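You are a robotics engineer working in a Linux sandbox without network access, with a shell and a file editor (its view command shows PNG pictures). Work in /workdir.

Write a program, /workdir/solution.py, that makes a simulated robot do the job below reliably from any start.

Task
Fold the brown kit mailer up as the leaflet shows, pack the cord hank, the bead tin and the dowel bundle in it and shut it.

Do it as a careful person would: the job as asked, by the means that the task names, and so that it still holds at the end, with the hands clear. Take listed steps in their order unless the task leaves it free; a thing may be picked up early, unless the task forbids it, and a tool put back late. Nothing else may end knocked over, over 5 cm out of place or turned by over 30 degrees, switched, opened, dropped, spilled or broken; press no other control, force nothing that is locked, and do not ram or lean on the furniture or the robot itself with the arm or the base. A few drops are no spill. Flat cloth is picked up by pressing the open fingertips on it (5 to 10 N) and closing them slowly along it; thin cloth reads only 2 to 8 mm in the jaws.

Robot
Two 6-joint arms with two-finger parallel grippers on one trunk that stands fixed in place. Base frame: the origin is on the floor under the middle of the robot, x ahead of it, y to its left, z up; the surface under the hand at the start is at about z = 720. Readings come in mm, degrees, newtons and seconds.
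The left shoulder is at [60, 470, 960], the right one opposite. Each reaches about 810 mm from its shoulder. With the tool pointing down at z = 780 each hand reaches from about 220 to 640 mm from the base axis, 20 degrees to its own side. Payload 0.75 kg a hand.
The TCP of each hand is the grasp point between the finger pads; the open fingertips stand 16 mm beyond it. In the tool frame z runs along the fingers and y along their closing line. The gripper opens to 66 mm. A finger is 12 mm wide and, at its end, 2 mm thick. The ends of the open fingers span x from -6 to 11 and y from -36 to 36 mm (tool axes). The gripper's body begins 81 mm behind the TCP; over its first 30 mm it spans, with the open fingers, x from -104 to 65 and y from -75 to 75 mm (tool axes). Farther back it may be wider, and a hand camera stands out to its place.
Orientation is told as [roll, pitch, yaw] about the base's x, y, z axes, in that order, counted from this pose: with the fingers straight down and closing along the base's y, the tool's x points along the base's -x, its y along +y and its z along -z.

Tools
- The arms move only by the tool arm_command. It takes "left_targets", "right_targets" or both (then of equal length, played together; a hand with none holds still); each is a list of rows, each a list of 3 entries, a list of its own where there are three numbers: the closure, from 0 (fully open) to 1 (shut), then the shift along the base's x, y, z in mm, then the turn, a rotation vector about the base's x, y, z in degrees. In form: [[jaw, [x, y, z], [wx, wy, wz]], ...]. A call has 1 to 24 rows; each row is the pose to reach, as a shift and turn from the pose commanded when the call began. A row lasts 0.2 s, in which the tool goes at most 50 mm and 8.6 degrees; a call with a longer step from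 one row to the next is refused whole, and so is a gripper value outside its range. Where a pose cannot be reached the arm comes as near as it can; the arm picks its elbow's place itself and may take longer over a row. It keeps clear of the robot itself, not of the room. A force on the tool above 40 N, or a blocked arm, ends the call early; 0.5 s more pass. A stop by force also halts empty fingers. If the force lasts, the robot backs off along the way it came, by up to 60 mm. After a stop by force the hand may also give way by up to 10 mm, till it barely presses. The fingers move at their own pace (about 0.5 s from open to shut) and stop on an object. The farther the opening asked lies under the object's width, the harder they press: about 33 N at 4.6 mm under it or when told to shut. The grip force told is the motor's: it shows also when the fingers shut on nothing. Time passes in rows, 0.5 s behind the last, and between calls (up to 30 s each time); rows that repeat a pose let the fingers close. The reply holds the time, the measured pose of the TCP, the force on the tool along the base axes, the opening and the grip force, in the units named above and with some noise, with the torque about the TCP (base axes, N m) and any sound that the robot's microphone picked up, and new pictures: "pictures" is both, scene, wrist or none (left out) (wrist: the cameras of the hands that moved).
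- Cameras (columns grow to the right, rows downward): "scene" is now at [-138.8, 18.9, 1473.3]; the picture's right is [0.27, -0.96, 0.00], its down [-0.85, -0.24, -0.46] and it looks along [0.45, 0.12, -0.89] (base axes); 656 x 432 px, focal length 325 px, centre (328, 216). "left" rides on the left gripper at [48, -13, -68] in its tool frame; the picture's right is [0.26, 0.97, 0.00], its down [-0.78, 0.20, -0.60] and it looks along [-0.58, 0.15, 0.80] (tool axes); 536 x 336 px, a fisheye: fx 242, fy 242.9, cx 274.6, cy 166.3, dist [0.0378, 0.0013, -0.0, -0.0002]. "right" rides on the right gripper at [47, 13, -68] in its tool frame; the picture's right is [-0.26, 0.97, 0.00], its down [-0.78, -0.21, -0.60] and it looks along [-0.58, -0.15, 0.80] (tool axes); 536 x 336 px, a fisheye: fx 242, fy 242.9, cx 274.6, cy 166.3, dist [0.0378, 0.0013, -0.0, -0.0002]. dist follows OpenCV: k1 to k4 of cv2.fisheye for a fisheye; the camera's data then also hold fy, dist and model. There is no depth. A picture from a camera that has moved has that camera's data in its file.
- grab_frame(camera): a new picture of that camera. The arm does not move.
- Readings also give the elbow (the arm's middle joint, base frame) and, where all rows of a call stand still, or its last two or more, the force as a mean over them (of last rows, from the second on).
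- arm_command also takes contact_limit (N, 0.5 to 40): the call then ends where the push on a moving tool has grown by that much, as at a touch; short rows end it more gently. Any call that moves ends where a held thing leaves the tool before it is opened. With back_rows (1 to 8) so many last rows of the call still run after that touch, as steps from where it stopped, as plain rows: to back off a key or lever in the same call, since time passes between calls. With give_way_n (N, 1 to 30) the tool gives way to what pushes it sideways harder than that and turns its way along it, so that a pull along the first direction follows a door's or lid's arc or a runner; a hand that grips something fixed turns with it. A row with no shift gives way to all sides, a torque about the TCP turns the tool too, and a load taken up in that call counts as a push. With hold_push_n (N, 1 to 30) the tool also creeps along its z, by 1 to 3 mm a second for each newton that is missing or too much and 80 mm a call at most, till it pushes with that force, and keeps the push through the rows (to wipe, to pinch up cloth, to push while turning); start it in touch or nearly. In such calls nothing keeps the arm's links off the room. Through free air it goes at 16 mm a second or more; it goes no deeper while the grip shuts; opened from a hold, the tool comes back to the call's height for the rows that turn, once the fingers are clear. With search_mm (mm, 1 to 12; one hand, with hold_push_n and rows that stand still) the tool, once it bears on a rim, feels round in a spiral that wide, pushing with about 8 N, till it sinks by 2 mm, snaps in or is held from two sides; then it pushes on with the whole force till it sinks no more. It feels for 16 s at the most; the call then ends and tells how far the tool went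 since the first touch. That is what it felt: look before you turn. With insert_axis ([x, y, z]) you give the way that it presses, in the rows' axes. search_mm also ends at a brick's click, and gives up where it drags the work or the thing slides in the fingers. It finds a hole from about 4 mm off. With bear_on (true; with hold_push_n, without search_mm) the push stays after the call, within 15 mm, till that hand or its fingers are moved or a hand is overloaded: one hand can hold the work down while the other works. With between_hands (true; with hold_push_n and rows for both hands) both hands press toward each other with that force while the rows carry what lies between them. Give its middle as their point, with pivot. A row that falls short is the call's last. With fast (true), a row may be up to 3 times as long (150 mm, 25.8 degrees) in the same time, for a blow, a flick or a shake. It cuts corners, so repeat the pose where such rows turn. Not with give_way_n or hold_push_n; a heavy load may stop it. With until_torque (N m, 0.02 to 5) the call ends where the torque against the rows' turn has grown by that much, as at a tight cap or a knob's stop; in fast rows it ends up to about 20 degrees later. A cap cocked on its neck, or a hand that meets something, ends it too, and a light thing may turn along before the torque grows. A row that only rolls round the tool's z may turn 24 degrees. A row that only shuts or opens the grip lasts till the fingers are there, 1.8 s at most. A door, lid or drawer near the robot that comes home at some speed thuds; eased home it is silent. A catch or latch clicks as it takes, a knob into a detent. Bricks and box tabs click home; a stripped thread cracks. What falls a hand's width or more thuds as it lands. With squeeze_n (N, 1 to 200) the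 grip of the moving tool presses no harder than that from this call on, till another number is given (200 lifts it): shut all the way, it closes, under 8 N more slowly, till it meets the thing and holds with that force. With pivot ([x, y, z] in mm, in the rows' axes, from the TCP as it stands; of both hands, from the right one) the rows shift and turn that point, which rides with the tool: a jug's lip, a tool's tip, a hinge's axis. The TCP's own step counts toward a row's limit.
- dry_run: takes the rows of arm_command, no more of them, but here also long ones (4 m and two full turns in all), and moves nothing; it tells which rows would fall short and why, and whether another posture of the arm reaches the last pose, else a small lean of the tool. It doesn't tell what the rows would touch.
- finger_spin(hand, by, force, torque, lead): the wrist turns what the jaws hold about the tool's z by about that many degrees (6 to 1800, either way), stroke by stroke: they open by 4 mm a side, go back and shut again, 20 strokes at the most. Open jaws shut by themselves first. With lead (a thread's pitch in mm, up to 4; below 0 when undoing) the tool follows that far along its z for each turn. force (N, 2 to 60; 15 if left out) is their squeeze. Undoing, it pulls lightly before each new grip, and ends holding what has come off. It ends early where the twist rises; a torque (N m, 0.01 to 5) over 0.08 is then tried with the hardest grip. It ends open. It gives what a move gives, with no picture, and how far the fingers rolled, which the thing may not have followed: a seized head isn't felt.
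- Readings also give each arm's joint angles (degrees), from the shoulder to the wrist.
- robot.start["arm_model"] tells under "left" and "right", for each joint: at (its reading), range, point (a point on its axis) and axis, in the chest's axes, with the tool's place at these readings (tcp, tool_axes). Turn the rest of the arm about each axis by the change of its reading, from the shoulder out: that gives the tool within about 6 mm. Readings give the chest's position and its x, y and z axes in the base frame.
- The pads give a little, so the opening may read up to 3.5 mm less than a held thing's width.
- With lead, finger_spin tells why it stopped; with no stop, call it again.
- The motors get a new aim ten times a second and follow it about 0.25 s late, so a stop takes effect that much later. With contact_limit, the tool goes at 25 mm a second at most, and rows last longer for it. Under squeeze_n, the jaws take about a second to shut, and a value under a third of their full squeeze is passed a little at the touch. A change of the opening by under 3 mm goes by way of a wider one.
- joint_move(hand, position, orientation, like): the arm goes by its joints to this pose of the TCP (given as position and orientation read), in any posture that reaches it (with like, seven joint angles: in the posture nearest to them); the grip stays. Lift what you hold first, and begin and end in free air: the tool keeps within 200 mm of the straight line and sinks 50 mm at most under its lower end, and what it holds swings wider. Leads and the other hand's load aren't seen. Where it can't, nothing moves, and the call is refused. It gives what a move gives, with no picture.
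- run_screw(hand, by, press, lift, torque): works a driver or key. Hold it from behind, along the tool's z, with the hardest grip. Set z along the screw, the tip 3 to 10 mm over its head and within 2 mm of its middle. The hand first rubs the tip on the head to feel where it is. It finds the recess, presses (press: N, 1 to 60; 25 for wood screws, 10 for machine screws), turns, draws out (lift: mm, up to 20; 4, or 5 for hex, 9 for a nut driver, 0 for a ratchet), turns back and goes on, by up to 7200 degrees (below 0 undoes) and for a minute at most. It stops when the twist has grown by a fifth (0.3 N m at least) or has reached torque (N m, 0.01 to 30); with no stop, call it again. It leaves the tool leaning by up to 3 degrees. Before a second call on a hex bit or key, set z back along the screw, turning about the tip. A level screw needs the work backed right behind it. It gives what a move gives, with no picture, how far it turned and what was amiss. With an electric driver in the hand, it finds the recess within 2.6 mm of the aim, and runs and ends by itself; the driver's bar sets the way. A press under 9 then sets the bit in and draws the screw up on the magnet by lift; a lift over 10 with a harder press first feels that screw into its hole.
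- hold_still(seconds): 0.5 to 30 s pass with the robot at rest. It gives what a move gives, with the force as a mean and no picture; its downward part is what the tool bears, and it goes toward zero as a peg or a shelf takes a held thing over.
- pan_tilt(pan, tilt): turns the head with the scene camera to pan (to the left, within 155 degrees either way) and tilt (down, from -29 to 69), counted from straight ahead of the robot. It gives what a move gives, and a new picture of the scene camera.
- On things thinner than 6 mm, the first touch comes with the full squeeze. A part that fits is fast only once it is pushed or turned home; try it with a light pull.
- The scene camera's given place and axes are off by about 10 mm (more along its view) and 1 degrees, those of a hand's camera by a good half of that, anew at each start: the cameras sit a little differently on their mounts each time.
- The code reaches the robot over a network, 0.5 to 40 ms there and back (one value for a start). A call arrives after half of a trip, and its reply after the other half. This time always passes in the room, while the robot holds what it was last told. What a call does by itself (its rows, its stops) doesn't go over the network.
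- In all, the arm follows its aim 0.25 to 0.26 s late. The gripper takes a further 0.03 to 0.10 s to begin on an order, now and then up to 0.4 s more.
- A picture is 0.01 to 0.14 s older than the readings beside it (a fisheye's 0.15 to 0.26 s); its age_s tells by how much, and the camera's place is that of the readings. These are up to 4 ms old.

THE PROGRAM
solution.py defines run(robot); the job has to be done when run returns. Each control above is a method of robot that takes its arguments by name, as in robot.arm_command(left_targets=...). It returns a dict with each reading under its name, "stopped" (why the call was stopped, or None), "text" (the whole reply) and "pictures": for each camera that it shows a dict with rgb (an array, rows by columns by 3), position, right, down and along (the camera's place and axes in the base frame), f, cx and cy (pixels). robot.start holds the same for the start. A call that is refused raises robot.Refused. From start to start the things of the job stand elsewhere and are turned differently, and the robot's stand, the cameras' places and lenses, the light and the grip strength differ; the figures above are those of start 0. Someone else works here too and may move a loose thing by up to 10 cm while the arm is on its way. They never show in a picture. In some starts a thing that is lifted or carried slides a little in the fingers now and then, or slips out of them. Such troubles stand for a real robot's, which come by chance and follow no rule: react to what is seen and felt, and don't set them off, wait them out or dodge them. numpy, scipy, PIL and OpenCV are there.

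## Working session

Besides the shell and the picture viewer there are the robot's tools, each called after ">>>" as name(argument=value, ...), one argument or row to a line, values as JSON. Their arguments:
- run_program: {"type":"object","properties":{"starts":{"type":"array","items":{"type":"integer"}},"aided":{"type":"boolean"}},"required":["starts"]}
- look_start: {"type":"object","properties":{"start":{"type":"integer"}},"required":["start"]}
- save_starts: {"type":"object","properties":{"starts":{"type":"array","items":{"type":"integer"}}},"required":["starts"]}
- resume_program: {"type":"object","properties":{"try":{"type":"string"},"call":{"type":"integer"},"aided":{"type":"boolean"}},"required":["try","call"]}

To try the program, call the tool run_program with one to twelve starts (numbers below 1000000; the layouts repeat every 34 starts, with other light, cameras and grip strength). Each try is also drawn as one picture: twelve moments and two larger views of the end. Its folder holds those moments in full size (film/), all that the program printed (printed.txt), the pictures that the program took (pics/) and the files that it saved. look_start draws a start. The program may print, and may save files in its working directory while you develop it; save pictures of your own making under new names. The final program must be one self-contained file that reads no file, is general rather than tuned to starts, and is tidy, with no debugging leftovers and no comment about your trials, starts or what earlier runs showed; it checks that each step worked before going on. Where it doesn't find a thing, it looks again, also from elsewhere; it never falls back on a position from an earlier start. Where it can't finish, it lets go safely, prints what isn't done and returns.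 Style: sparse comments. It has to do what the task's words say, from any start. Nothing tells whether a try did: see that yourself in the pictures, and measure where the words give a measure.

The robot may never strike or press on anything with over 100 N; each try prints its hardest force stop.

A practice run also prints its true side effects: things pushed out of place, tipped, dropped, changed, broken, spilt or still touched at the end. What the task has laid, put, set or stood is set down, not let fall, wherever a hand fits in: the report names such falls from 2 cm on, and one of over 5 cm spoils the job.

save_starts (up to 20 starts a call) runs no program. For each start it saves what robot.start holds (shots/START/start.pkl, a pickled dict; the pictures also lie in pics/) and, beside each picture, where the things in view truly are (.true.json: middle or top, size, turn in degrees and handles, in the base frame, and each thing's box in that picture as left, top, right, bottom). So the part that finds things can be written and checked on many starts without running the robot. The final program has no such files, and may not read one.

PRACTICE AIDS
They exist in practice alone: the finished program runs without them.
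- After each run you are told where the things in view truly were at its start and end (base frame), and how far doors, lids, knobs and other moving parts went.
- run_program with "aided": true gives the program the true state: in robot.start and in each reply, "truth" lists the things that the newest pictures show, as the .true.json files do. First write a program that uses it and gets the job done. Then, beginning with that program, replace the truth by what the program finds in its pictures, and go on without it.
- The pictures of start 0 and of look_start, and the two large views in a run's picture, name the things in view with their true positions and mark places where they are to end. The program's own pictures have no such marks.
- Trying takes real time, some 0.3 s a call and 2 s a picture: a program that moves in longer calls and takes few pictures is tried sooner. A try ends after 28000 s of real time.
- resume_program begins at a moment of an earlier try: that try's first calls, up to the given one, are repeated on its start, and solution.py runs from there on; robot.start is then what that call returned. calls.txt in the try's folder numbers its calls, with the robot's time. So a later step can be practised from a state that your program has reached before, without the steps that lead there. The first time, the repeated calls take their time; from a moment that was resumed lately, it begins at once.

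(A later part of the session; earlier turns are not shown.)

```bash
cd /workdir; cat src/c_blank.py src/c_panels.py src/d_job.py
```

```text
# ---------------------------------------------------------------- the flat blank
# Box frame: origin under the base's middle, x toward the lid, y to the left.

RIM = [(269, 0), (269, 58), (266, 69), (259, 76), (250, 79), (217.5, 79), (217.5, 83.5), (211, 83.5), (192, 132),
       (159, 132), (135, 116), (122, 105), (116, 94), None, (109, 92), (108, 114), (93, 139), (61, 139), None,
       (55, 141), (55, 151), (51, 151), (48, 213), (40, 213), None, (15, 213), (0, 213), (-15, 213), None, (-40, 213),
       (-48, 213), (-51, 151), (-55, 151), (-55, 141), None, (-61, 139), (-93, 139), (-108, 114), (-109, 92),
       (-111, 88), (-111, 20)]
SLOTS = [(39, 85), (17, 85), (17, 89), (39, 89), None, (-17, 85), (-39, 85), (-39, 89), (-17, 89)]
OUTLINE = np.array([p for p in RIM if p] + [(p[0], -p[1]) for p in RIM[::-1] if p], float)


def rim_points(line, spacing=5.):
    points, normals = [], []
    for a, b in zip(line, line[1:]):
        if a and b and np.hypot(b[0] - a[0], b[1] - a[1]) > 6:
            a, b = vec(*a), vec(*b)
            t, n = unit(b - a), max(1, int(np.linalg.norm(b - a) / spacing))
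            for f in (np.arange(n) + .5) / n:
                p = a + 1.5 * t + (b - a - 3 * t) * f
                points += [(p[0], p[1], CARD), (p[0], -p[1], CARD)]
                normals += [(t[1], -t[0], 0), (t[1], t[0], 0)]
    return np.array(points), np.array(normals)


BLANK = rim_points(RIM + [None] + SLOTS)


class Frame:
    def __init__(self, x, y, yaw):
        self.x, self.y, self.yaw = x, y, yaw
        self.origin, self.R = vec(x, y, TABLE), rz(yaw)

    def __call__(self, *p):
        return self.origin + np.asarray(p[0] if len(p) == 1 else p, float) @ self.R.T

    def local(self, p):
        return (p - self.origin) @ self.R

    def values(self):
        return vec(self.x, self.y, self.yaw)


def search_blank(view, near, reach, yaws, scales=(1.,), cell=4.):
    """The place where the blank's shape best covers what looks like card."""
    span = int(300 / cell)
    grid = np.arange(-span - int(reach / cell), span + int(reach / cell) + 1) * cell
    seen = card_map(*view.plan(near[0] + grid, near[1] + grid, TABLE + CARD))
    best = (-np.inf,)
    for yaw in yaws:
        for scale in scales:
            shape = np.zeros((2 * span + 1,) * 2, np.uint8)
            corners = (OUTLINE @ rz(yaw)[:2, :2].T * scale / cell + span)[:, ::-1]
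            cv2.fillPoly(shape, [np.int32(corners * 16)], 1, shift=4)
            band = cv2.dilate(shape, np.ones((13, 13))) - cv2.erode(shape, np.ones((13, 13)))
            weight = np.float32(band * (2. * shape - 1) + .25 * shape)
            score = cv2.matchTemplate(seen, weight, cv2.TM_CCORR) / np.abs(weight).sum()
            i, j = np.unravel_index(score.argmax(), score.shape)
            if score[i, j] > best[0]:
                best = score[i, j], Frame(near[0] + grid[i + span], near[1] + grid[j + span], yaw), scale
    return best


def blank_edges(view, frame, pose, reach):
    """Points of the blank's rim, the pixels where they are found and the normals there."""
    points, out = frame(BLANK[0]), BLANK[1] @ frame.R.T
    points[:, 2] -= CARD / 2 * (((pose[0] - points) * out).sum(1) > 0)
    px, n = view.across(points, np.cross(out, UP), out, pose)
    s, tint, _ = steps(view.brown, px, n, reach)
    _, fall, level = steps(view.red, px, n, reach)
    off, at = peaks(s, tint if reach > 3 else np.where(tint > 2, fall, 0))
    ok = view.inside(px) & (tint[at] > 5) & (level[at] - fall[at] > .3 * level[at])
    return frame.local(points[ok]), (px + off[:, None] * n)[ok], n[ok]


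def edge_misses(view, frame, pose, edges):
    return ((view.project(frame(edges[0]), pose) - edges[1]) * edges[2]).sum(1)


def fit_camera(view, frame, pose, reaches=(18, 12, 8, 5, 3, 3)):
    """Moves the camera till the blank fits its picture; gives the pose and the edges that fit."""
    def moved(x):
        return pose[0] + x[3:], turn(x[:3]) @ pose[1]
    x = np.zeros(6)
    for reach in reaches:
        edges = blank_edges(view, frame, moved(x), reach)
        x = least_squares(lambda x: np.r_[edge_misses(view, frame, moved(x), edges) * 6 / reach, x[:3] / 4, x[3:] / 15],
                          x, loss='cauchy', max_nfev=12).x
    good = np.abs(edge_misses(view, frame, moved(x), edges)) < 1.2
    return moved(x), tuple(e[good] for e in edges), good.mean() if len(good) else 0.


def match_blank(view, frame):
    """Where a hand's camera stands in the box frame, or None."""
    _, found, scale = search_blank(view, frame.origin, 88, frame.yaw + np.arange(-12, 13, 3), (.9, .95, 1, 1.05, 1.1))
    back = frame.R @ found.R.T
    guess = frame.origin + back @ (view.p - found.origin) / scale, back @ view.R
    fits = [fit_camera(view, frame, pose) for pose in (guess, (view.p, view.R))]
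    (p, R), edges, share = max(fits, key=lambda f: len(f[1][0]))
    return (frame.local(p), frame.R.T @ R) if len(edges[0]) > 70 and share > .65 else None


# ---------------------------------------------------------------- calibration

def finger_edges(gap):
    """Outline of the fingertips in the tool frame: points, directions, outward directions."""
    lines = [((7.3, -.4, 15.6), (-.2, -.4, 15.6), (0, 0, 1), 5), ((-1.9, -.2, 13.6), (-13.4, 2.7, -20), (-1, 0, 0), 10),
             ((8.7, 1.8, 13.6), (14.3, 10.2, -10), (1, 0, 0), 10)]
    rows = []
    for s in (1, -1):
        for a, b, out, count in lines:
            a, b = (vec(p[0], s * (gap / 2 + p[1]), p[2]) for p in (a, b))
            rows += [(a + (b - a) * f, unit(b - a), out) for f in np.linspace(0, 1, count)]
    return tuple(np.array(column, float) for column in zip(*rows))


def match_fingers(views):
    """The fingertips' edges in pictures taken with the same opening."""
    view = views[0]
    image = np.mean([np.log(v.rgb.mean(-1) + 8) for v in views], 0)
    points, along, out = finger_edges(view.gap)
    p, R = view.seat
    px, n = view.across(points, along, out, view.seat)
    grid = np.arange(-15, 15.1, 1.25)
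    shifts = np.stack(np.meshgrid(grid, grid, grid), -1).reshape(-1, 3)
    px = view.project(points[None] - shifts[:, None], view.seat)
    x = shifts[np.minimum(sample(image, px + 2.5 * n) - sample(image, px - 2.5 * n), .7).sum(1).argmax()]
    for reach in (5, 3, 3):
        px, n = view.across(points, along, out, (p + x, R))
        s, fall, _ = steps(np.exp(image), px, n, reach)
        off, at = peaks(s, -fall)
        ok = fall[at] < -8
        edges = points[ok], (px + off[:, None] * n)[ok], n[ok]
        x = least_squares(lambda x: ((view.project(edges[0], (p + x, R)) - edges[1]) * edges[2]).sum(1), x, loss='cauchy').x
    return view, edges, x


def solve_calibration(hands, frame, matches, fingers):
    """Joint offsets, camera mounts and the blank's place, from all pictures at once."""
    spread = np.r_[np.tile(np.r_[1.5, 1, 1, 3, 2, 3, [.7] * 3, [6] * 3], 2), 30, 30, 5]
    start = np.r_[np.zeros(24), frame.values()]
    part = {'left': slice(0, 12), 'right': slice(12, 24)}
    marks = np.array([(x, y, z) for x in (-40, 40) for y in (-40, 40) for z in (0, 120)], float)

    def misses(x):
        box, out = Frame(*x[24:]), []
        for view, (p, R) in matches:
            mine = x[part[view.arm.name]]
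            told_p, told_R = view.placed(mine[:6], mine[6:])
            out.append((box.local(told_p + marks @ told_R.T) - p - marks @ R.T).ravel())
        return np.array(out)

    def residual(x):
        out = [misses(x).ravel() / 1.7, (x - start) / spread]
        for view, edges, _ in fingers:
            pose = view.seated(x[part[view.arm.name]][6:])
            out.append(((view.project(edges[0], pose) - edges[1]) * edges[2]).sum(1) / 1.5)
        return np.concatenate(out)

    x = start.copy()
    for view, _, shift in fingers:
        x[part[view.arm.name]][9:] = shift
    x = least_squares(residual, x, x_scale=spread, loss='soft_l1').x
    for h in SIDE:
        hands[h].offset, hands[h].mount = x[part[h]][:6], x[part[h]][6:]
    return Frame(*x[24:]), np.sqrt((misses(x) ** 2).mean(1))


# ---------------------------------------------------------------- the hinged panels

def mirrored(half):
    return half + [(x, -y) for x, y in half[::-1]]


def panel_table():
    """name -> parent, a point of the crease, its axis and the outline, all as on the flat blank."""
    table = {
        'base': (None, (0, 0), (1, 0), mirrored([(-54, 93), (54, 93)])),
        'front': ('base', (-54, 0), (0, 1), mirrored([(-54, 90), (-111, 90)])),
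        'back': ('base', (54, 0), (0, -1), mirrored([(54, 90), (112, 90)])),
        'lid': ('back', (112, 0), (0, -1), mirrored([(112, 82), (216.7, 82)])),
        'tuck': ('lid', (216.7, 0), (0, -1), mirrored([(216.7, 79), (250, 79), (259, 76), (266, 69), (269, 58)]))}
    for hand, s in SIDE.items():
        for name, parent, y, outline in (
                ('front ear', 'front', 90, [(-57, 90), (-61, 139), (-93, 139), (-108, 114), (-109, 90)]),
                ('back ear', 'back', 90, [(57, 90), (61, 139), (93, 139), (108, 114), (109, 90)]),
                ('outer', 'base', 93.2, [(-55, 93.2), (-55, 151.2), (55, 151.2), (55, 93.2)]),
                ('top', hand + ' outer', 151.2, [(-51, 151.2), (-51, 158.1), (51, 158.1), (51, 151.2)]),
                ('inner', hand + ' top', 158.1, [(-51, 158.1), (-48, 213), (48, 213), (51, 158.1)]),
                ('wing', 'lid', 82, [(114, 82), (116, 94), (122, 105), (135, 116), (159, 132), (192, 132), (211, 82)])):
            table[hand + ' ' + name] = (parent, (0, s * y), (s, 0), [(x, s * y) for x, y in outline])
    return {name: (parent, vec(*at, CARD / 2), vec(*axis, 0), np.c_[outline, np.full(len(outline), CARD / 2)])
            for name, (parent, at, axis, outline) in table.items()}


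PANELS = panel_table()


def folded(angles):
    """name -> shift and turn that take a panel from the flat blank to its place."""
    places = {None: (np.zeros(3), np.eye(3))}
    for name, (parent, at, axis, _) in PANELS.items():
        p, R = places[parent]
        bend = turn(axis * angles.get(name, 0.))
        places[name] = p + R @ (at - bend @ at), R @ bend
    del places[None]
    return places


# ---------------------------------------------------------------- the job

def attitude(side, lean=0., pitch=0., roll=0.):
    """Tool axes in the box frame. lean: fingers toward the box's middle; pitch: fingers toward the lid."""
    return rx(-side * lean) @ ry(-pitch) @ rz(-side * roll) @ DOWN


class Job:
    def __init__(self, robot):
        self.robot, self.hands = robot, Hands(robot)
        self.box = None

    def pose(self, hand, at, lean=0., pitch=0., roll=0., jaw=0., push=(0, 0, 0), finger=None):
        """A waypoint from box coordinates whose y counts toward that hand's side.
        finger: a direction; the fingertip that lies that way goes to the place, not the point between them."""
        flip = vec(1, SIDE[hand], 1)
        at, R = flip * at, attitude(SIDE[hand], lean, pitch, roll)
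        if finger is not None:
            at = at - R[:, 1] * np.sign(R[:, 1] @ (flip * finger)) * jaw / 2
        return Way(self.box(at), self.box.R @ R, jaw, self.box.R @ (flip * push))

    def rest(self, hands=SIDE, jaw=None):
        self.hands.move({h: [Way(vec(330, 330 * SIDE[h], 950), DOWN, jaw)] for h in hands}, free=True)

    def find_blank(self):
        self.rest(jaw=66)
        for pan, tilt in ((0, 58), (15, 64), (-15, 52)):
            reply = self.hands.take(self.robot.pan_tilt(pan=pan, tilt=tilt))
            self.scene = View(reply['pictures']['scene'])
            score, self.box, _ = search_blank(self.scene, (330, 0), 280, np.arange(-60, 61, 3))
            if score > .4:
                return
        raise Trouble('the flat mailer is not to be seen')

    def calibrate(self):
        stations = [((0, 130, 150), 30, -10, 0), ((-10, 125, 90), 50, 0, 0), ((40, 130, 120), 15, 0, 90),
                    ((100, 120, 130), 20, 10, 120), ((10, 170, 70), 25, 20, 70), ((-20, 110, 110), 10, -15, 30)]
        views, matches = {h: [] for h in SIDE}, []
        for at, lean, pitch, roll in stations:
            paths = {}
            for h in SIDE:
                for out in range(0, 200, 15):
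                    tip, R = self.pose(h, at, lean, pitch, roll)[:2]
                    tip = tip + out * unit(vec(-.3, SIDE[h], 0))
                    tip[0] += max(0, 215 - (tip - 150 * R[:, 2])[0])
                    if self.hands[h].margin(tip, R) > 6:
                        paths[h] = [Way(tip, R, 66)]
                        break
            self.hands.move(paths, rest=1, free=True, pictures='wrist')
            for h in paths:
                view = View(self.hands.reply['pictures'][h], self.hands[h])
                views[h].append(view)
                found = match_blank(view, self.box)
                if found:
                    matches.append((view, found))
        fingers = [match_fingers(views[h]) for h in SIDE]
        self.box, misses = solve_calibration(self.hands, self.box, matches, fingers)
        note('calibrated', self.box.values(), misses, [(self.hands[h].offset, self.hands[h].mount) for h in SIDE])
```

```bash
cd /workdir; cat dev/harness.py dev/lib1.py
```

```text
import pickle, base64, zlib, traceback
np.set_printoptions(precision=1, suppress=True, linewidth=200)
def note(*a):
    with open('out.txt', 'a') as f: print(*a, file=f)
def short(n):
    n = n.replace('brown kit mailer', '').strip()
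    return {'front wall':'F','back wall':'B','lid':'Lid','tuck flap':'Tuck'}.get(n) or n.replace('left ','l').replace('right ','r').replace('front ear','FE').replace('back ear','BE').replace('outer wall','O').replace('wall top','T').replace('inner wall','I').replace('lid wing','W')
class Spy:
    def __init__(s, robot, n=0):
        s._r, s.start, s.Refused, s.n, s.log, s.last = robot, robot.start, robot.Refused, n, [], robot.start
    def __getattr__(s, k):
        def call(**kw):
            r = getattr(s._r, k)(**kw); s.n += 1; s.last = dict(s.last, **r)
            s.log.append((s.n, k, kw, {a: b for a, b in r.items() if a != 'pictures'}))
            ex = [l for l in r['text'].split('\n') if not l.startswith(('left_','right_','chest','head','clock','right joints','left joints','stops so far','taken'))]
            if ex: note('   !!', s.n, ex)
            return r
        return call
def truth(J):
    return {t['name']: t for t in J.robot.last.get('truth') or []}
def angles(J):
    return {short(n): t['now'] for n, t in truth(J).items() if 'now' in t}
def true_box(J):
    t = truth(J).get('brown kit mailer')
    return None if t is None else vec(t['centre'][0], t['centre'][1], t['yaw'] + 90)
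def tell(J, tag=''):
    t = truth(J).get('brown kit mailer'); s = '%3d %-10s' % (J.robot.n, tag)
    if t: s += ' box %s %d %d' % (np.int32(t['centre']), t['yaw'] + 90, t['tilt'])
    for h in SIDE:
        a = J.hands[h]; s += ' %s%s%s' % (h[0].upper(), J.box.local(a.pose()[0]), np.int32(np.round(a.force @ J.box.R)))
    note(s, ' '.join('%s=%.0f' % kv for kv in sorted(angles(J).items()) if abs(kv[1]) > .6))
def snap(J, tag, *cams):
    for c in cams or ('scene',):
        v = J.hands.look(c); im = np.asarray(v.data['rgb'])[:, :, ::-1]
        cv2.imwrite('s_%03d_%s_%s.png' % (J.robot.n, tag, c), im)
        v2 = dict(v.__dict__); v2.pop('rgb'); v2.pop('red'); v2.pop('brown'); v2['arm'] = dict(v.arm.__dict__) if v.arm else None
        pickle.dump((v2, truth(J), J.box.values(), {h: dict(J.hands[h].__dict__) for h in SIDE}), open('s_%03d_%s_%s.pkl' % (J.robot.n, tag, c), 'wb'))
def plain(o):
    if isinstance(o, Frame): return ('FRAME', o.values())
    return o
def checkpoint(J, tag):
    st = {k: plain(v) for k, v in J.__dict__.items() if k not in ('robot', 'hands', 'scene')}
    pickle.dump((J.robot.n, st, {h: J.hands[h].__dict__ for h in SIDE}), open('cp_%s.pkl' % tag, 'wb'))
    note('== checkpoint', tag, 'call', J.robot.n, 'clock', J.robot.last['clock'])
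def begin(robot):
    if RESUME:
        arms = pickle.loads(zlib.decompress(base64.b64decode(RESUME)))[2]; robot.start['pictures'] = {h: dict(position=[0,0,0],right=[1,0,0],down=[0,1,0],along=[0,0,1]) for h in SIDE}
    J = Job(Spy(robot))
    if RESUME:
        J.robot.n, st, arms = pickle.loads(zlib.decompress(base64.b64decode(RESUME)))
        J.__dict__.update({k: Frame(*v[1]) if isinstance(v, tuple) and len(v) == 2 and isinstance(v[0], str) and v[0] == 'FRAME' else v for k, v in st.items()})
        for h in SIDE: J.hands[h].__dict__.update(arms[h])
    return J
def run(robot):
    J = begin(robot)
    try: main(J)
    except Exception: note(traceback.format_exc())
    pickle.dump(J.robot.log, open('log.pkl', 'wb'))
OUT=vec(0,1,0)
def tip(J,h,finger=None):
    A=J.hands[h]; p,R=A.pose(); fl=vec(1,SIDE[h],1)
    if finger is not None: p=p+R[:,1]*np.sign(R[:,1]@(J.box.R@(fl*finger)))*A.jaw/2
    return J.box.local(p)*fl
def hold(J,h,at,lean,pitch=0,roll=0,f=14,high=30,brace=(0,0)):
    H=J.hands; P=J.pose
    H.go(h,P(h,(at[0],at[1],high),lean,pitch,roll),P(h,(at[0],at[1],10),lean,pitch,roll),free=True)
    H.go(h,P(h,(at[0],at[1],3),lean,pitch,roll),P(h,(at[0],at[1],3),lean,pitch,roll,push=(0,0,-f)),P(h,(at[0],at[1],3),lean,pitch,roll,push=(*brace,-f)),step=4); tell(J,'hold')
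def lift(J,h,by=(0,0,30),jaw=None):
    w=J.hands[h].here(); w=w._replace(push=np.zeros(3))
    J.hands.go(h,w,w._replace(p=w.p+J.box.R@(vec(1,SIDE[h],1)*by),jaw=jaw),step=20)
def wait(J,s): J.hands.take(J.robot.hold_still(seconds=s))
def pry(J,h,hinge,u,L,att,top,f=8,jaw=56,brace=None):
    H=J.hands; hinge=vec(*hinge,0); u=vec(*u,0)
    def F(r,z,push=np.zeros(3)): return J.pose(h,hinge+r*u+z*UP,*att,jaw=jaw,push=push,finger=u)
    def where():
        p=tip(J,h,u)-hinge; return p@u,p[2]
    H.go(h,F(L+13,40),F(L+12,7),free=True)
    z,z0=7,where()[1]
    while z>-14:
        z-=3; H.go(h,F(L+12,z)); was,z0=z0,where()[1]; note('      down',z,'%.1f'%z0,H[h].force)
        if was-z0<1.2 and z0<3: break
    H.go(h,F(L,z-1),F(L-10,z-1),step=5); r,z1=where(); note('   slid %.1f %.1f'%(r,z1),H[h].force)
    H.go(h,F(r,z0,-4*UP-f*u)); r,z=where(); note('   edge %.1f %.1f'%(r,z),H[h].force)
    if abs(r-L)>6: return None
    L,z0=r,z
    def G(a,t):
        r,n=u*cos(a)+UP*sin(a),UP*cos(a)-u*sin(a)
        return F(L*cos(a),z0+L*sin(a),-f*r+t*n)
    a,t=0,2.5; first=[G(0,0)]
    for k in range(12):
        d=min(18,top+3-a)
        if not H.go(h,*first,*[G(a+d*s,t) for s in (1/3,2/3,1)],step=30): return None
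        first=[]
        r,z=where(); b=atan2(z-z0,r); r=np.hypot(r,z-z0)
        tell(J,'arc%d'%(a+d)); note('      angle %.0f r %.1f t %.1f'%(b,r-L,t))
        t=np.clip(t+.08*(a+d-b)-.4,0,5); a=b
        if a>top-4 or r<L-5: break
    return a if r>L-5 else None
def cheat(J,off=(8.4,.7,.4)):
    b=true_box(J)
    if b is not None: old=J.box.values(); J.box=Frame(*(b+off)); note('   cheat',old,J.box.values())
def drag(J,goal,at=(0,150),f=9,att=(25,0,0)):
    H=J.hands; P=J.pose
    H.move({h:[P(h,(*at,50),*att),P(h,(*at,10),*att)] for h in SIDE},free=True)
    H.move({h:[P(h,(*at,3),*att),P(h,(*at,3),*att,push=(0,0,-f))] for h in SIDE},step=4); tell(J,'press')
    spots=np.array([J.box.local(H[h].pose()[0]) for h in SIDE]); aim=goal.values()
    for k in range(4):
        J.box=Frame(*aim)
        H.move({h:[P(h,(s[0],abs(s[1]),3),*att,push=(0,0,-f))] for h,s in zip(SIDE,spots)},step=8,swing=3)
        now=np.array([H[h].pose()[0] for h in SIDE]); d,d0=now[0]-now[1],spots[0]-spots[1]
        yaw=atan2(d[1],d[0])-atan2(d0[1],d0[0]); c=now.mean(0)-rz(yaw)@spots.mean(0)
        J.box=Frame(c[0],c[1],yaw); tell(J,'drag'); note('    ',J.box.values())
        miss=goal.values()-J.box.values()
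        if np.abs(miss*(1,1,2)).max()<3: break
        aim=aim+.8*miss
    H.move({h:[Way(*H[h].pose(),0,vec(0,0,-f)),Way(*H[h].pose(),0),Way(H[h].pose()[0]+25*UP,H[h].pose()[1],0)] for h in SIDE},step=12); tell(J,'dragged')
def station(J,**atts):
    J.hands.swing({h:J.pose(h,(-30,215,140),*a) for h,a in atts.items()})
def pinch(J,h,panel,at,angs,toward,jaw=0,push=(0,0,0),back=0,up=0):
    "fingertips either side of a panel's point (flat coords, y toward the hand); tool axis nearest to toward (mirrored); up: roll hint"
    fl=vec(1,SIDE[h],1); p,R=folded(angs)[panel]; n=R[:,2]; z=fl*toward; z=unit(z-(z@n)*n)
    y=n*(-SIDE[h] if up==0 else SIDE[h])
    return Way(J.box(p+R@vec(at[0],at[1]*SIDE[h],1.4)-back*z),J.box.R@np.c_[np.cross(y,z),y,z],jaw,J.box.R@(fl*push))
def say(J,h,tag):
    tell(J,tag); note('       gap',J.hands[h].gap,J.robot.last[h+'_grasp_force'])
def side_wall(J,h):
    H=J.hands; P=J.pose; o=OTHER[h]
    H.swing({o:P(o,(0,70,130),15,10,180,0),h:P(h,(0,215,70),6,0,0,56)})
    hold(J,o,(0,36),15,10,180,f=17,high=90)
    a=pry(J,h,(0,155),(0,1),58,(6,0,0),66,f=8)
    if not a: raise Trouble('pry')
    lift(J,h,(0,14,8))
    H.go(h,P(h,(0,235,50),30,0,0,0),P(h,(0,215,8),45,0,0),free=True)
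    def A(b,r=77): return P(h,(0,93.2+r*cos(b),1.4+r*sin(b)),46,0,0,push=1.6*vec(0,-sin(b),cos(b)))
    H.go(h,P(h,(0,172,6),45,0,0),*[A(b) for b in (10,25,40,55,70,82)],step=12); tell(J,'b82')
    def T(y,z,fy=0,fz=0): return P(h,(0,y,z),48,0,0,push=(0,-fy,-fz))
    H.go(h,T(92,74,3),T(87,68,3.5,6),T(83,62,3,15),T(82,56,2.5,24),step=3); wait(J,2); tell(J,'pressed')
    H.go(h,T(82,60,1,2),T(84,68),T(110,78),T(150,85),step=20); tell(J,'off')
    def O(y,z,jaw,lean,pitch,fy=0,fz=0): return P(h,(-4,y,z),lean,pitch,0,jaw,push=(0,-fy,-fz),finger=OUT)
    H.go(h,O(165,50,60,45,0),O(142,34,60,45,0),free=True)
    def B(b,r=46): return O(93.2+r*cos(b)+1.4*sin(b),1.4+r*sin(b),60,45,0,2.5*sin(b),-2.5*cos(b))
    H.go(h,B(50),B(65),B(80),B(89),step=10); tell(J,'up')
    H.go(h,O(96,47,46,22,0,2),O(96,40,40,15,14,2),O(96,32,36,13,22,2,1),O(96,34,22,7,22,1.5),O(95,42,12,3,22,1),step=8,swing=5,squeeze_n=35); say(J,h,'rolled')
    def C(z,jaw=0,d=0): return P(h,(-4,90.3,z),2,22,0,jaw,push=(0,0,-d))
    H.go(h,C(45,10)); H.go(h,C(45),rest=3); say(J,h,'shut')
    H.go(h,C(43,0,8),C(38,0,14),C(30,0,18),C(20,0,18),C(14,0,18),step=3); say(J,h,'drawn')
    H.go(h,C(22),C(22,26),rest=1); H.go(h,C(85,26)); say(J,h,'open')
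    def D(z,d=0): return P(h,(-4,88,z),8,22,0,0,push=(0,0,-d))
    H.go(h,D(85),D(68),free=True)
    H.heard=''; H.go(h,D(62,8),D(62,16),D(62,26),step=3,rest=4); say(J,h,'top')
    H.go(h,D(62),D(90)); lift(J,o,(0,10,90)); tell(J,'done')
```

```bash
cd /workdir; for f in x8 x9 x11 x12 x17 x18 x19 x20 dry; do echo "### $f"; cat dev/$f.py; done; cat dev/model.py
```

```text
### x8
def main(J):
    H=J.hands; h='right'; P=J.pose
    H.move({'left':[P('left',(120,120,90),35,jaw=0)],h:[P(h,(150,140,70),6,jaw=56)]},free=True)
    hold(J,'left',(165,40),35,f=13)
    a=pry(J,h,(176,82),(0,1),50,(6,0,0),42)
    lift(J,h,(0,12,8)); lift(J,'left',(0,10,50)); tell(J,'pried')
    def S(y,z): return P(h,(176,y,z),45,0,-180,60,finger=OUT)
    H.move({'left':[P('left',(60,120,110),30,0,-90),P('left',(-10,70,60),40,10,-180)],h:[P(h,(150,160,130),25,0,-90,60),S(145,40)]},free=True)
    hold(J,'left',(-10,50),40,10,-180,f=17)
    H.go(h,S(143,12),free=True); H.go(h,S(140,5),free=True); tell(J,'beside')
    checkpoint(J,'wing')
    H.go(h,S(125,4),S(114,4),step=5); tell(J,'under')
    def B(b,y=None):
        n=vec(sin(b),0,-cos(b)); roll=-180+atan2(sin(b),cos(b)*sin(45))
        return P(h,vec(54+122*cos(b),np.interp(b,[2,20],[114,88]),122*sin(b))+np.interp(b,[0,30],[0,3])*n,45,0,roll,60,finger=n+vec(0,1e-3,0))
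    for part in ((6,12,20),(30,45),(60,75,90)):
        H.go(h,*[B(b) for b in part],step=15); tell(J,'b%d'%part[-1])
    wait(J,3); H.go(h,B(70),B(50),step=20); tell(J,'back')
    lift(J,'left',(0,15,25)); hold(J,'left',(-5,155),35,0,-180,f=20)
    for part in ((65,80,95),(110,125),(140,152)):
        H.go(h,*[B(b) for b in part],step=15); tell(J,'b%d'%part[-1])
    wait(J,10); tell(J,'dwelt')
    H.go(h,*[B(b) for b in (135,120,105,90,80)],step=25); tell(J,'back')
    lift(J,h,(0,70,70)); lift(J,'left',(0,40,60)); tell(J,'free')
    checkpoint(J,'back')
### x9
def main(J):
    H=J.hands; h='right'; P=J.pose; o='left'
    lift(J,o,(0,10,25))
    H.swing({h:P(h,(-77,130,70),6,0,0,56)})
    hold(J,o,(-22,20),40,5,-180,f=15)
    a=pry(J,h,(-77,90),(0,1),49,(6,0,0),45,f=6)
    if not a: return
    lift(J,h,(0,12,8)); tell(J,'pried')
    ear=h+' front ear'
    def B(b,jaw=0,back=0,f=0,e=None):
        e=np.interp(b,[10,80],[42,25]) if e is None else e
        return pinch(J,h,ear,(-88,112),{'front':b,ear:e},(0,-.65,-.75),jaw,f*vec(sin(b),0,cos(b)),back)
    def S(y,z): return P(h,(-88,y,z),48,0,0,30,finger=OUT)
    H.go(h,S(155,35),S(152,10),free=True); H.go(h,S(146,4),free=True); tell(J,'beside')
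    H.go(h,S(118,4),B(0,30),B(0),step=8,squeeze_n=15); wait(J,.6); tell(J,'pinched'); note(H[h].gap,J.robot.last['right_grasp_force'])
    for part in ((8,15,22),(35,50),(65,80)):
        H.go(h,*[B(b,f=4*min(1,b/15)) for b in part],step=10); tell(J,'b%d'%part[-1]); note('     ',J.box.local(B(part[-1]).p))
    wait(J,3); H.go(h,B(60),B(45,e=20),B(45,30,e=20),B(45,30,45,e=20),step=20); tell(J,'out')
    lift(J,o,(0,15,25)); hold(J,o,(12,120),42,5,-180,f=18)
    def G(b,r=46,o=3,f=4):
        return P(h,(-54-r*cos(b)-o*sin(b),-45,1.4+r*sin(b)-o*cos(b)),20,np.interp(b,[70,130],[4,14]),-90,0,push=f*vec(sin(b),0,cos(b)))
    H.go(h,P(h,(-100,100,80),25,4,-90,0),P(h,(-108,-45,66),20,4,-90,0),P(h,(-106,-45,28),20,4,-90,0),free=True); tell(J,'behind')
    checkpoint(J,'behind')
    for part in ((50,70,85),(100,115,130),(140,150),(158,)):
        H.go(h,*[G(b) for b in part],step=12); tell(J,'b%d'%part[-1])
    wait(J,8); tell(J,'dwelt')
    H.go(h,*[G(b,f=0) for b in (135,120,105,90,75)],step=25); tell(J,'back')
    lift(J,h,(0,0,45)); lift(J,'left',(0,20,50)); tell(J,'free')
    checkpoint(J,'front')
### x11
def ears(J,h):
    H=J.hands; P=J.pose; o=OTHER[h]
    H.swing({h:P(h,(60,200,70),50,15,-180,0),o:P(o,(0,190,70),35,0,-180,0)})
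    hold(J,o,(0,165),35,0,-180,f=14)
    for s,pitch,x0 in ((1,15,80),(-1,0,-76)):
        def E(e,f=1.5): return P(h,(s*(54-35*sin(e)+3*cos(e)),90+35*cos(e)+3*sin(e),25),50,pitch,-180,push=f*vec(-s*cos(e),-sin(e),0))
        H.go(h,P(h,(x0,170,40),50,pitch,-180),P(h,(x0,125,25),50,pitch,-180),free=True)
        H.go(h,*[E(e) for e in range(0,91,18)],step=15); tell(J,'ear90')
        H.go(h,*[E(e) for e in (110,128,145)],step=15); wait(J,3); tell(J,'ear145')
        H.go(h,*[E(e,0) for e in (120,95,70)],P(h,(s*15,170,45),50,pitch,-180),step=25); tell(J,'out')
    lift(J,o,(0,25,50))
def main(J):
    cheat(J)
    ears(J,'right'); cheat(J); ears(J,'left')
    tell(J,'done'); checkpoint(J,'ears')
### x12
def nudge(J,h):
    H=J.hands; P=J.pose
    for s,pitch in ((1,-5),(-1,5)):
        def N(x,y=78,f=0): return P(h,(s*x,y,38),50,pitch,-180,push=(-s*f,0,0))
        H.go(h,N(40,160),N(88,130),N(85),free=True)
        H.go(h,N(53,f=2),step=8); tell(J,'nudged'); H.go(h,N(75),N(75,130),step=25)
def main(J):
    H=J.hands; P=J.pose; h='right'; o='left'
    cheat(J)
    H.swing({h:P(h,(20,190,70),50,0,-180,0),o:P(o,(0,190,70),35,0,-180,0)})
    hold(J,o,(0,165),35,0,-180,f=15)
    nudge(J,h)
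    H.swing({h:P(h,(0,215,70),6,0,0,56)})
    a=pry(J,h,(0,155),(0,1),58,(6,0,0),72,f=8)
    lift(J,h,(0,14,8)); lift(J,o,(0,25,110)); tell(J,'pried')
    H.swing({o:P(o,(-5,70,130),15,10,180),h:P(h,(0,235,70),45,0,0,0)})
    hold(J,o,(-5,30),15,10,180,f=15,high=90)
    H.go(h,P(h,(0,215,8),45,0,0),free=True); tell(J,'beside')
    checkpoint(J,'side0')
### x17
def main(J):
    H=J.hands; P=J.pose; h='right'; o='left'
    IN=-OUT
    def T(y,z,jaw,lean,pitch,fy=0,fz=0): return P(h,(0,y,z),lean,pitch,0,jaw,push=(0,-fy,-fz),finger=IN)
    def say(tag):
        tell(J,tag); note('       in',tip(J,h,IN),'out',tip(J,h,OUT),'gap',H[h].gap,J.robot.last['right_grasp_force'])
    for w in ((87,76,0,45,0,2.5,1.5),(84,72,0,45,0,3.5,6),(81,65,0,45,0,2.5,9),(80,58,0,45,0,1.5,10),(81,54,0,45,0,1,11)):
        H.go(h,T(*w),step=4,swing=4); say('press')
    wait(J,2); say('dwelt')
    H.go(h,T(84,66,0,45,0),T(110,78,0,45,0),T(150,85,0,45,0),step=15); say('off')
    checkpoint(J,'side3')
    H.go(h,T(150,90,50,15,0),T(135,82,50,12,22),free=True); say('beside')
    for w in ((107,78,50,12,22),(80,68,50,12,22,0,1),(57,50,48,12,22,0,2),(55,34,44,10,22,0,2),(66,24,32,5,22,0,1)):
        H.go(h,T(*w),step=8,swing=4,squeeze_n=15); say('roll')
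    def C(y,z,jaw): return P(h,(0,y,z),3,22,0,jaw)
    H.go(h,C(89,20,0),rest=5); say('shut')
    checkpoint(J,'shut')
    H.go(h,C(89,20,30),rest=2); say('open')
    H.go(h,C(89,90,30),P(h,(-20,170,130),10,10,0,30)); say('up')
    snap(J,'up','scene')
    checkpoint(J,'side4')
### x18
def main(J):
    H=J.hands; P=J.pose; h='right'; o='left'
    IN=-OUT
    def T(y,z,jaw,lean,pitch,fy=0,fz=0,finger=IN): return P(h,(0,y,z),lean,pitch,0,jaw,push=(0,-fy,-fz),finger=finger)
    def O(*a): return T(*a,finger=OUT)
    def say(tag):
        tell(J,tag); note('       in',tip(J,h,IN),'out',tip(J,h,OUT),'gap',H[h].gap,J.robot.last['right_grasp_force'])
    H.go(h,T(93,76,0,48,0,1.5),T(92,72,0,50,0,3.5,0),step=4); say('raised')
    for w in ((87,68,0,48,0,3.5,6),(83,62,0,48,0,3,15),(82,56,0,48,0,2.5,23),(82,55,0,48,0,2.5,28)):
        H.go(h,T(*w),step=4,swing=4); say('press')
    wait(J,3); say('dwelt')
    H.go(h,T(82,60,0,50,0,1,2),T(84,68,0,50,0),T(110,78,0,45,0),T(150,85,0,45,0),step=15); say('off')
    checkpoint(J,'side3')
    H.go(h,O(165,50,60,45,0),O(140,34,60,45,0),free=True); say('beside')
    def A(b,r=46): return P(h,(0,93.2+r*cos(b)+1.4*sin(b),1.4+r*sin(b)),45,0,0,60,push=2.5*vec(0,-sin(b),cos(b)),finger=OUT)
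    H.go(h,A(50),A(65),A(80),A(89),step=10); say('up')
    for w in ((96,47,52,20,0,2.5),(96,42,48,12,15,2.5),(96,28,44,8,22,2.5,1),(96,22,30,4,22,2,1)):
        H.go(h,O(*w),step=8,swing=5,squeeze_n=15); say('roll')
    def C(y,z,jaw): return P(h,(0,y,z),3,22,0,jaw)
    H.go(h,C(86,20,24)); say('mid'); H.go(h,C(86,20,0),rest=7); say('shut')
    checkpoint(J,'shut')
    H.go(h,C(86,20,30),rest=2); say('open')
    H.go(h,C(88,90,30),P(h,(-20,170,130),10,10,0,30)); say('up')
    snap(J,'up','scene')
    checkpoint(J,'side4')
### x19
def main(J):
    H=J.hands; P=J.pose; h='right'; o='left'
    def say(tag):
        tell(J,tag); note('       gap',H[h].gap,J.robot.last['right_grasp_force'])
    def C(y,z,jaw,d=0): return P(h,(3,y,z),3,22,0,jaw,push=(0,0,-d))
    H.go(h,C(91,22,0),rest=3); say('start')
    H.go(h,C(91,20,0,4),C(91,14,0,6),step=2); say('down15')
    H.go(h,C(91,14,0,0),C(91,14,22,0),C(91,45,22,0)); say('regrip')
    H.go(h,C(91,45,0,0),rest=6,squeeze_n=35); say('shut')
    for z,d in ((43,8),(38,14),(30,18),(20,18),(12,18)):
        H.go(h,C(91,z,0,d),step=2); say('down')
    H.go(h,C(91,20,0),C(91,20,30),rest=2); say('open')
    H.go(h,C(88,90,30)); say('up')
    checkpoint(J,'latched'); lift(J,o,(0,60,110)); cheat(J)
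    def D(x,z,d=0): return P(h,(x,88,z),8,22,0,0,push=(0,0,-d))
    H.go(h,D(0,85),D(0,68),free=True)
    for d in (6,14,22,28):
        H.go(h,D(0,62,d),step=3,rest=3); say('top%d'%d)
    H.go(h,D(0,62),D(0,90)); say('up')
    checkpoint(J,'pressed')
### x20
def main(J):
    H=J.hands; P=J.pose
    H.move({'left':[P('left',(-10,200,140),10,10,180)],'right':[P('right',(-10,190,140),8,10,0)]},free=True); cheat(J)
    side_wall(J,'left')
    H.swing({h:P(h,(-60,280,200),10,0,0,66) for h in SIDE}); snap(J,'box','scene')
    checkpoint(J,'box')
### dry
# offline pass of an experiment: ideal arms, no contact; reports reach problems and hand clearances
import sys,pickle,re
src=open('/workdir/solution.py').read(); G={'__name__':'dry'}; exec(compile(src,'solution.py','exec'),G)
import numpy as np
from scipy.spatial.transform import Rotation
M={}; exec(open('/workdir/dev/model.py').read(),M)
st=pickle.load(open('/workdir/shots/14/start.pkl','rb'))
class R:
    Refused=Exception
    def __init__(s): s.start=dict(st); s.J=None; s.r=dict(st); s.clock=0; s.worst=(1e9,)
    def arm_command(s,**kw):
        J=s.J; n=0
        for h in ('left','right'):
            a=J.hands[h]; q=a.aim; p,Rm=G['forward'](h,q)
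            s.r[h+'_position']=p; s.r[h+'_orientation']=Rotation.from_matrix(Rm@G['DOWN']).as_euler('xyz',degrees=True)
            if h+'_targets' in kw: s.r[h+'_finger_gap']=66*(1-kw[h+'_targets'][-1][0]); n=len(kw[h+'_targets'])
        s.clock+=.5+.2*n
        C=[np.vstack(list(M['cloud'](h,J.hands[h].here()).values())) for h in ('left','right')]
        d=M['cKDTree'](C[0]).query(C[1])[0].min()
        if d<25: print('call',J.robot.n+1,'hands %.0f apart'%d)
        return dict(s.r,stopped=None,text='clock',clock=s.clock,truth=None,pictures={})
    def hold_still(s,seconds): s.clock+=seconds; return dict(s.r,stopped=None,text='clock',clock=s.clock,pictures={})
r=R(); out=[]
G['note']=lambda *a: out.append(' '.join(map(str,a))); G['checkpoint']=G['snap']=lambda *a: None
J=r.J=G['begin'](r)
try: G['main'](J); print('dry run ok, %.0f s'%r.clock)
except Exception:
    import traceback; print('\n'.join(out[-2:])); print(traceback.format_exc()[-900:])
import glob, pickle
exec(''.join(open(f).read() for f in sorted(glob.glob('/workdir/src/*.py'))))
from scipy.spatial import cKDTree, ConvexHull
np.set_printoptions(precision=1, suppress=True, linewidth=200)
def note(*a): print(*a)
def loft(secs):
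    "secs: (z,x0,x1,y0,y1)"
    return np.array([(x,y,z) for z,x0,x1,y0,y1 in secs for x in (x0,x1) for y in (y0,y1)],float)
def parts(hand,gap):
    g=gap/2; out={}
    for s,n in ((1,'f+'),(-1,'f-')):
        out[n]=loft([(15.6,-1.2,8.3,s*(g-.4),s*(g+1.1)),(-30,-17,19,s*(g+3.6),s*(g+17.3))])
        out['r'+n[1]]=loft([(-30,-17,19,s*(g+3.6),s*(g+17.3)),(-55,-24,31,s*(g+4),s*(g+26)),(-81,-24,25,s*(g+4),s*(g+28))])
    c=-13*SIDE[hand]
    out['rail']=loft([(-81,-30,22,-75,75),(-111,-30,22,-75,75)])
    out['house']=loft([(-95,-104,0,-26,26),(-142,-104,0,-26,26)])
    out['cam']=loft([(-64,40,66,c-17,c+17),(-95,20,66,c-17,c+17)])
    out['wrist']=loft([(-111,-36,36,-36,36),(-235,-36,36,-36,36)])
    return out
_c={}
def surface(V,d=4.):
    h=ConvexHull(V); P=[]
    for a,b,c in V[h.simplices]:
        n=int(max(np.linalg.norm(b-a),np.linalg.norm(c-a),np.linalg.norm(c-b))/d)+1
        i,j=np.meshgrid(np.arange(n+1),np.arange(n+1)); k=i+j<=n
        P.append(a+np.outer(i[k]/n,b-a)+np.outer(j[k]/n,c-a))
    P=np.vstack(P); _,u=np.unique(np.round(P/(d*.7)),axis=0,return_index=True)
    return np.vstack([P[u],V])
def cloud(hand,w):
    k=(hand,int(round(w.jaw or 0)))
    if k not in _c: _c[k]={n:surface(V,2.5 if n[0]=='f' else 5.) for n,V in parts(hand,k[1]).items()}
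    return {n:w.p+(P-TIP)@w.R.T for n,P in _c[k].items()}
def to_panel(P,name,place):
    p,R=place; L=(P-p)@R; poly=PANELS[name][3][:,:2]
    d=np.full(len(P),1e9); ins=np.ones(len(P),bool); e0,e1=poly[1]-poly[0],poly[2]-poly[1]; sg=np.sign(e0[0]*e1[1]-e0[1]*e1[0])
    for a,b in zip(poly,np.roll(poly,-1,0)):
        t=b-a; u=np.clip((L[:,:2]-a)@t/(t@t),0,1); d=np.minimum(d,np.linalg.norm(L[:,:2]-a-u[:,None]*t,axis=1))
        ins&=sg*(t[0]*(L[:,1]-a[1])-t[1]*(L[:,0]-a[0]))>=0
    d[ins]=0
    return np.hypot(d,np.maximum(np.abs(L[:,2]-1.4)-1.4,0))
class FakeArm(Arm):
    def __init__(s,n): s.name,s.side,s.offset=n,SIDE[n],np.zeros(6)
class FakeJob(Job):
    def __init__(s,box): s.box=box; s.hands={h:FakeArm(h) for h in SIDE}
def check(J,ways,angles={},lim=10,tag=''):
    "ways: hand->Way (base frame)"
    pl=folded(angles); C={h:cloud(h,w) for h,w in ways.items()}; s=tag
    for h,w in ways.items():
        s+=' |%s m%.0f'%(h[0],J.hands[h].margin(w.p,w.R))
        for n,P in C[h].items():
            L=J.box.local(P)
            if n[0]!='f' and L[:,2].min()<lim+10: s+=' %s/table %.0f'%(n,L[:,2].min())
            deck=np.hypot(np.maximum(P[:,0]-150,0),np.maximum(P[:,2]-895,0)).min()
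            if deck<25: s+=' %s/deck %.0f'%(n,deck)
            for k in PANELS:
                if abs(pl[k][1][2,2]-1)<1e-6 and abs(pl[k][0][2])<1e-6: continue
                d=to_panel(L,k,pl[k]).min()
                if d<lim: s+=' %s/%s %.0f'%(n,k.replace('left ','l').replace('right ','r').replace(' ',''),d)
    if len(C)==2:
        A,B=(np.vstack(list(c.values())) for c in C.values()); s+=' |hh %.0f'%cKDTree(A).query(B)[0].min()
    print(s)
def draw(J,ways,angles={},size=330,k=.62,extra=()):
    pl=folded(angles); faces=[]
    for n,(p,R) in pl.items(): faces.append((p+PANELS[n][3]@R.T,(110,160,200)))
    for h,w in ways.items():
        for n,V in parts(h,w.jaw or 0).items():
            V=J.box.local(w.p+(V-TIP)@w.R.T)
            for t in ConvexHull(V).simplices: faces.append((V[t],(200,120,90) if h=='left' else (90,110,210)))
    ims=[]
    for r,u,o in (((0,-1,0),(0,0,1),.85),((1,0,0),(0,0,1),.85),((0,-1,0),(1,0,0),.58)):
        r,u=vec(*r),vec(*u); f=np.cross(u,r); im=np.full((size,size,3),255,np.uint8)
        for V,c in sorted(faces,key=lambda a:-(a[0]@f).mean()):
            px=np.int32(np.c_[size/2+k*V@r,size*o-k*V@u]*16); n=unit(np.cross(V[1]-V[0],V[2]-V[0])+1e-9)
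            cv2.fillPoly(im,[px],[int(x*(.6+.4*abs(n@unit(f+.4*r-.6*u)))) for x in c],cv2.LINE_AA,4)
            if c[2]==200: cv2.polylines(im,[px],True,(20,60,90),1,cv2.LINE_AA,4)
        ims.append(im)
    return np.hstack(ims)
def gaps(J,h,w,angles,skip=()):
    "smallest clearance and what it is between; skip: (part prefix, panel substring)"
    pl=folded(angles); best=(99,'')
    for n,P in cloud(h,w).items():
        L=J.box.local(P[::2])
        if n[0]!='f': best=min(best,(L[:,2].min()-3,n+'/table'))
        for k in PANELS:
            if abs(pl[k][1][2,2]-1)<1e-6 and abs(pl[k][0][2])<1e-6: continue
            if any(n.startswith(a) and b in k for a,b in skip): continue
            c=pl[k][0]+pl[k][1]@PANELS[k][3].mean(0)
            if np.linalg.norm(L-c,axis=1).min()>130: continue
            best=min(best,(to_panel(L,k,pl[k]).min(),n+'/'+k))
    return best
def rank(J,h,make,options,skip=(),top=6,other=None):
    "make(option) -> list of (Way, angles)"
    res=[]; T=cKDTree(np.vstack(list(cloud(OTHER[h],other).values()))) if other else None
    for o in options:
        seq=make(*o); q=np.array([J.hands[h].joints(w.p,w.R) for w,_ in seq])
        m=min((q-JOINT_LOW).min(),(JOINT_HIGH-q).min())
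        if m<4 or (len(q)>1 and np.abs(np.diff(q,axis=0)).max()>100): continue
        g=min(gaps(J,h,w,a,skip)+(i,) for i,(w,a) in enumerate(seq))
        if T: g=min(g,min((T.query(np.vstack(list(cloud(h,w).values())))[0].min()-8,'hand',i) for i,(w,a) in enumerate(seq)))
        res.append((round(g[0],1),round(m),o,g[1:]))
    for r in sorted(res,reverse=True)[:top]: print('  ',r)
```

```bash
cd /workdir; cut -c1-260 runs/052_start14/out.txt; ls runs/052_start14 runs/052_start14/film; ls start0/pics
```

```text
   cheat [421.4  10.7   2.4] [420.4   7.7   2.4]
197 hold       box [412   7 721] 2 0 L[ -0.6 213.1  74.3][-7  6  1] R[ -0.7 -36.    3.5][ 5  6 18] B=84 F=84 lI=1 lT=-1 rBE=89 rFE=89 rI=91 rO=90 rT=88
      down 4 9.1 [ 0.7 -0.7  3.9]
      down 1 5.8 [ 0.1 -2.   3.8]
      down -2 2.2 [-0.5 -0.6  3.7]
      down -5 0.4 [ 0.5 -1.2  4.1]
      down -8 -0.5 [-1.   0.  10.2]
   slid 66.8 -0.7 [-16.   17.4  25.2]
   edge 60.1 -0.4 [ 9.8 -3.1 -5.6]
206 arc18      box [412   7 721] 2 0 L[ -8.7 183.7  19.8][-1  9 -6] R[ -0.7 -36.5   3.4][ 1  2 20] B=84 F=84 lBE=84 lFE=87 lI=9 lT=9 rBE=89 rFE=89 rI=91 rO=90 rT=88
      angle 18 r -0.7 t 2.5
207 arc35      box [412   6 721] 1 0 L[ -8.1 178.1  33.3][-1 10 -4] R[ -0.5 -36.5   3.4][ 2  2 20] B=84 F=84 lBE=84 lFE=87 lI=17 lT=14 rBE=89 rFE=89 rI=91 rO=90 rT=88
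      angle 32 r -0.1 t 2.1
208 arc49      box [412   6 721] 1 0 L[ -7.9 166.4  47.1][-2  8  1] R[ -0.5 -36.6   3.4][ 2  2 18] B=84 F=84 lBE=84 lFE=87 lI=38 lT=12 rBE=89 rFE=89 rI=91 rO=90 rT=88
      angle 49 r -0.2 t 2.0
209 arc66      box [412   6 721] 1 0 L[ -7.9 150.5  56.3][-9 11 10] R[ -0.5 -36.6   3.4][ 3  3 18] B=84 F=84 lBE=84 lFE=87 lI=64 lT=6 rBE=89 rFE=89 rI=91 rO=90 rT=88
      angle 67 r -0.9 t 1.7
212 b82        box [412   6 721] 1 0 L[  3.1 110.4  75. ][-5  7  4] R[ -0.5 -36.7   3.4][ 1  2 19] B=84 F=84 lBE=85 lI=54 lO=65 lT=10 rBE=89 rFE=89 rI=91 rO=90 rT=88
214 pressed    box [412   6 721] 1 0 L[ 0.7 85.1 60.2][-4  4 35] R[ -0.4 -36.7   3.3][ 2  2 17] F=85 lBE=96 lFE=94 lI=106 lO=66 lT=12 rBE=89 rFE=89 rI=91 rO=90 rT=88
215 off        box [412   6 721] 1 0 L[  1.7 157.1  80.1][ 7 -4 -8] R[ -0.6 -36.7   3.4][ 1  0 19] B=85 F=85 lBE=84 lI=60 lO=34 lT=2 rBE=89 rFE=89 rI=91 rO=90 rT=88
217 up         box [412   6 721] 1 0 L[-5.9 80.  65.9][-10  12  11] R[ -0.5 -36.8   3.4][ 1  2 17] B=85 F=85 lBE=88 lFE=88 lI=54 lO=79 lT=-9 rBE=89 rFE=89 rI=91 rO=90 rT=88
218 rolled     box [409   7 721] 3 0 L[ -2.5 101.7  33.9][0 6 1] R[ -2.5 -35.5   3.5][-1  0 20] B=85 F=85 lBE=84 lFE=88 lI=108 lO=57 lT=1 rBE=89 rFE=89 rI=91 rO=90 rT=88
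       gap 50.6 21.9
220 shut       box [407   8 721] 4 0 L[ -5.9 101.9  34.5][-1  4 -4] R[ -3.6 -34.8   3.5][ 0  1 19] B=85 F=85 lBE=84 lFE=88 lI=107 lO=58 lT=1 rBE=89 rFE=89 rI=91 rO=90 rT=88
       gap 50.2 21.5
   !! 221 ['stopped in row 12 (left hand): the force on the tool passed its limit at 40 N (the readings are from after the stop); the commanded pose is now the measured one']
221 drawn      box [408   8 721] 4 0 L[ -0.2 111.1  14.7][-1  2  4] R[ -3.2 -35.2   3.5][-1 -2  4] B=85 F=85 lBE=82 lFE=88 lI=120 lO=48 lT=-2 rBE=89 rFE=89 rI=91 rO=90 rT=88
       gap 48.0 25.9
223 open       box [407  15 746] 5 15 L[ 1.6 93.8 79.3][  6  -5 -14] R[ -2.2 -26.9  18.7][-8 -8 17] B=85 F=85 lBE=84 lFE=88 lI=94 lO=54 lT=-2 rBE=89 rFE=89 rI=91 rO=90 rT=88
       gap 47.7 25.9
225 top        box [397  14 727] 4 6 L[-16.2 107.6  30.5][2 0 4] R[ -4.3 -28.6  10.3][-2  0  3] B=84 F=85 lBE=84 lFE=88 lI=99 lO=56 lT=-1 rBE=89 rFE=89 rI=91 rO=90 rT=88
       gap 46.4 22.1
227 done       box [396 -13 736] 1 9 L[-4.4 87.1 89.9][ 2 -2 -6] R[  0.5 -43.7  94.8][ 3  5 -6] B=84 F=85 Lid=-1 lBE=85 lFE=88 lI=14 lO=67 lT=-1 rI=91 rT=88 rW=20
== checkpoint box call 230 clock 417.4
runs/052_start14:
calls.txt
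cp_box.pkl
film
film.png
log.pkl
out.txt
pics
printed.txt
s_230_box_scene.pkl
s_230_box_scene.png
solution.py

runs/052_start14/film:
00_351s.png
01_351s.png
02_370s.png
03_370s.png
04_391s.png
05_391s.png
06_413s.png
07_413s.png
08_417s.png
09_417s.png
10_417s.png
11_417s.png
000_left.json
000_left.png
000_right.json
000_right.png
000_scene.json
000_scene.png
```

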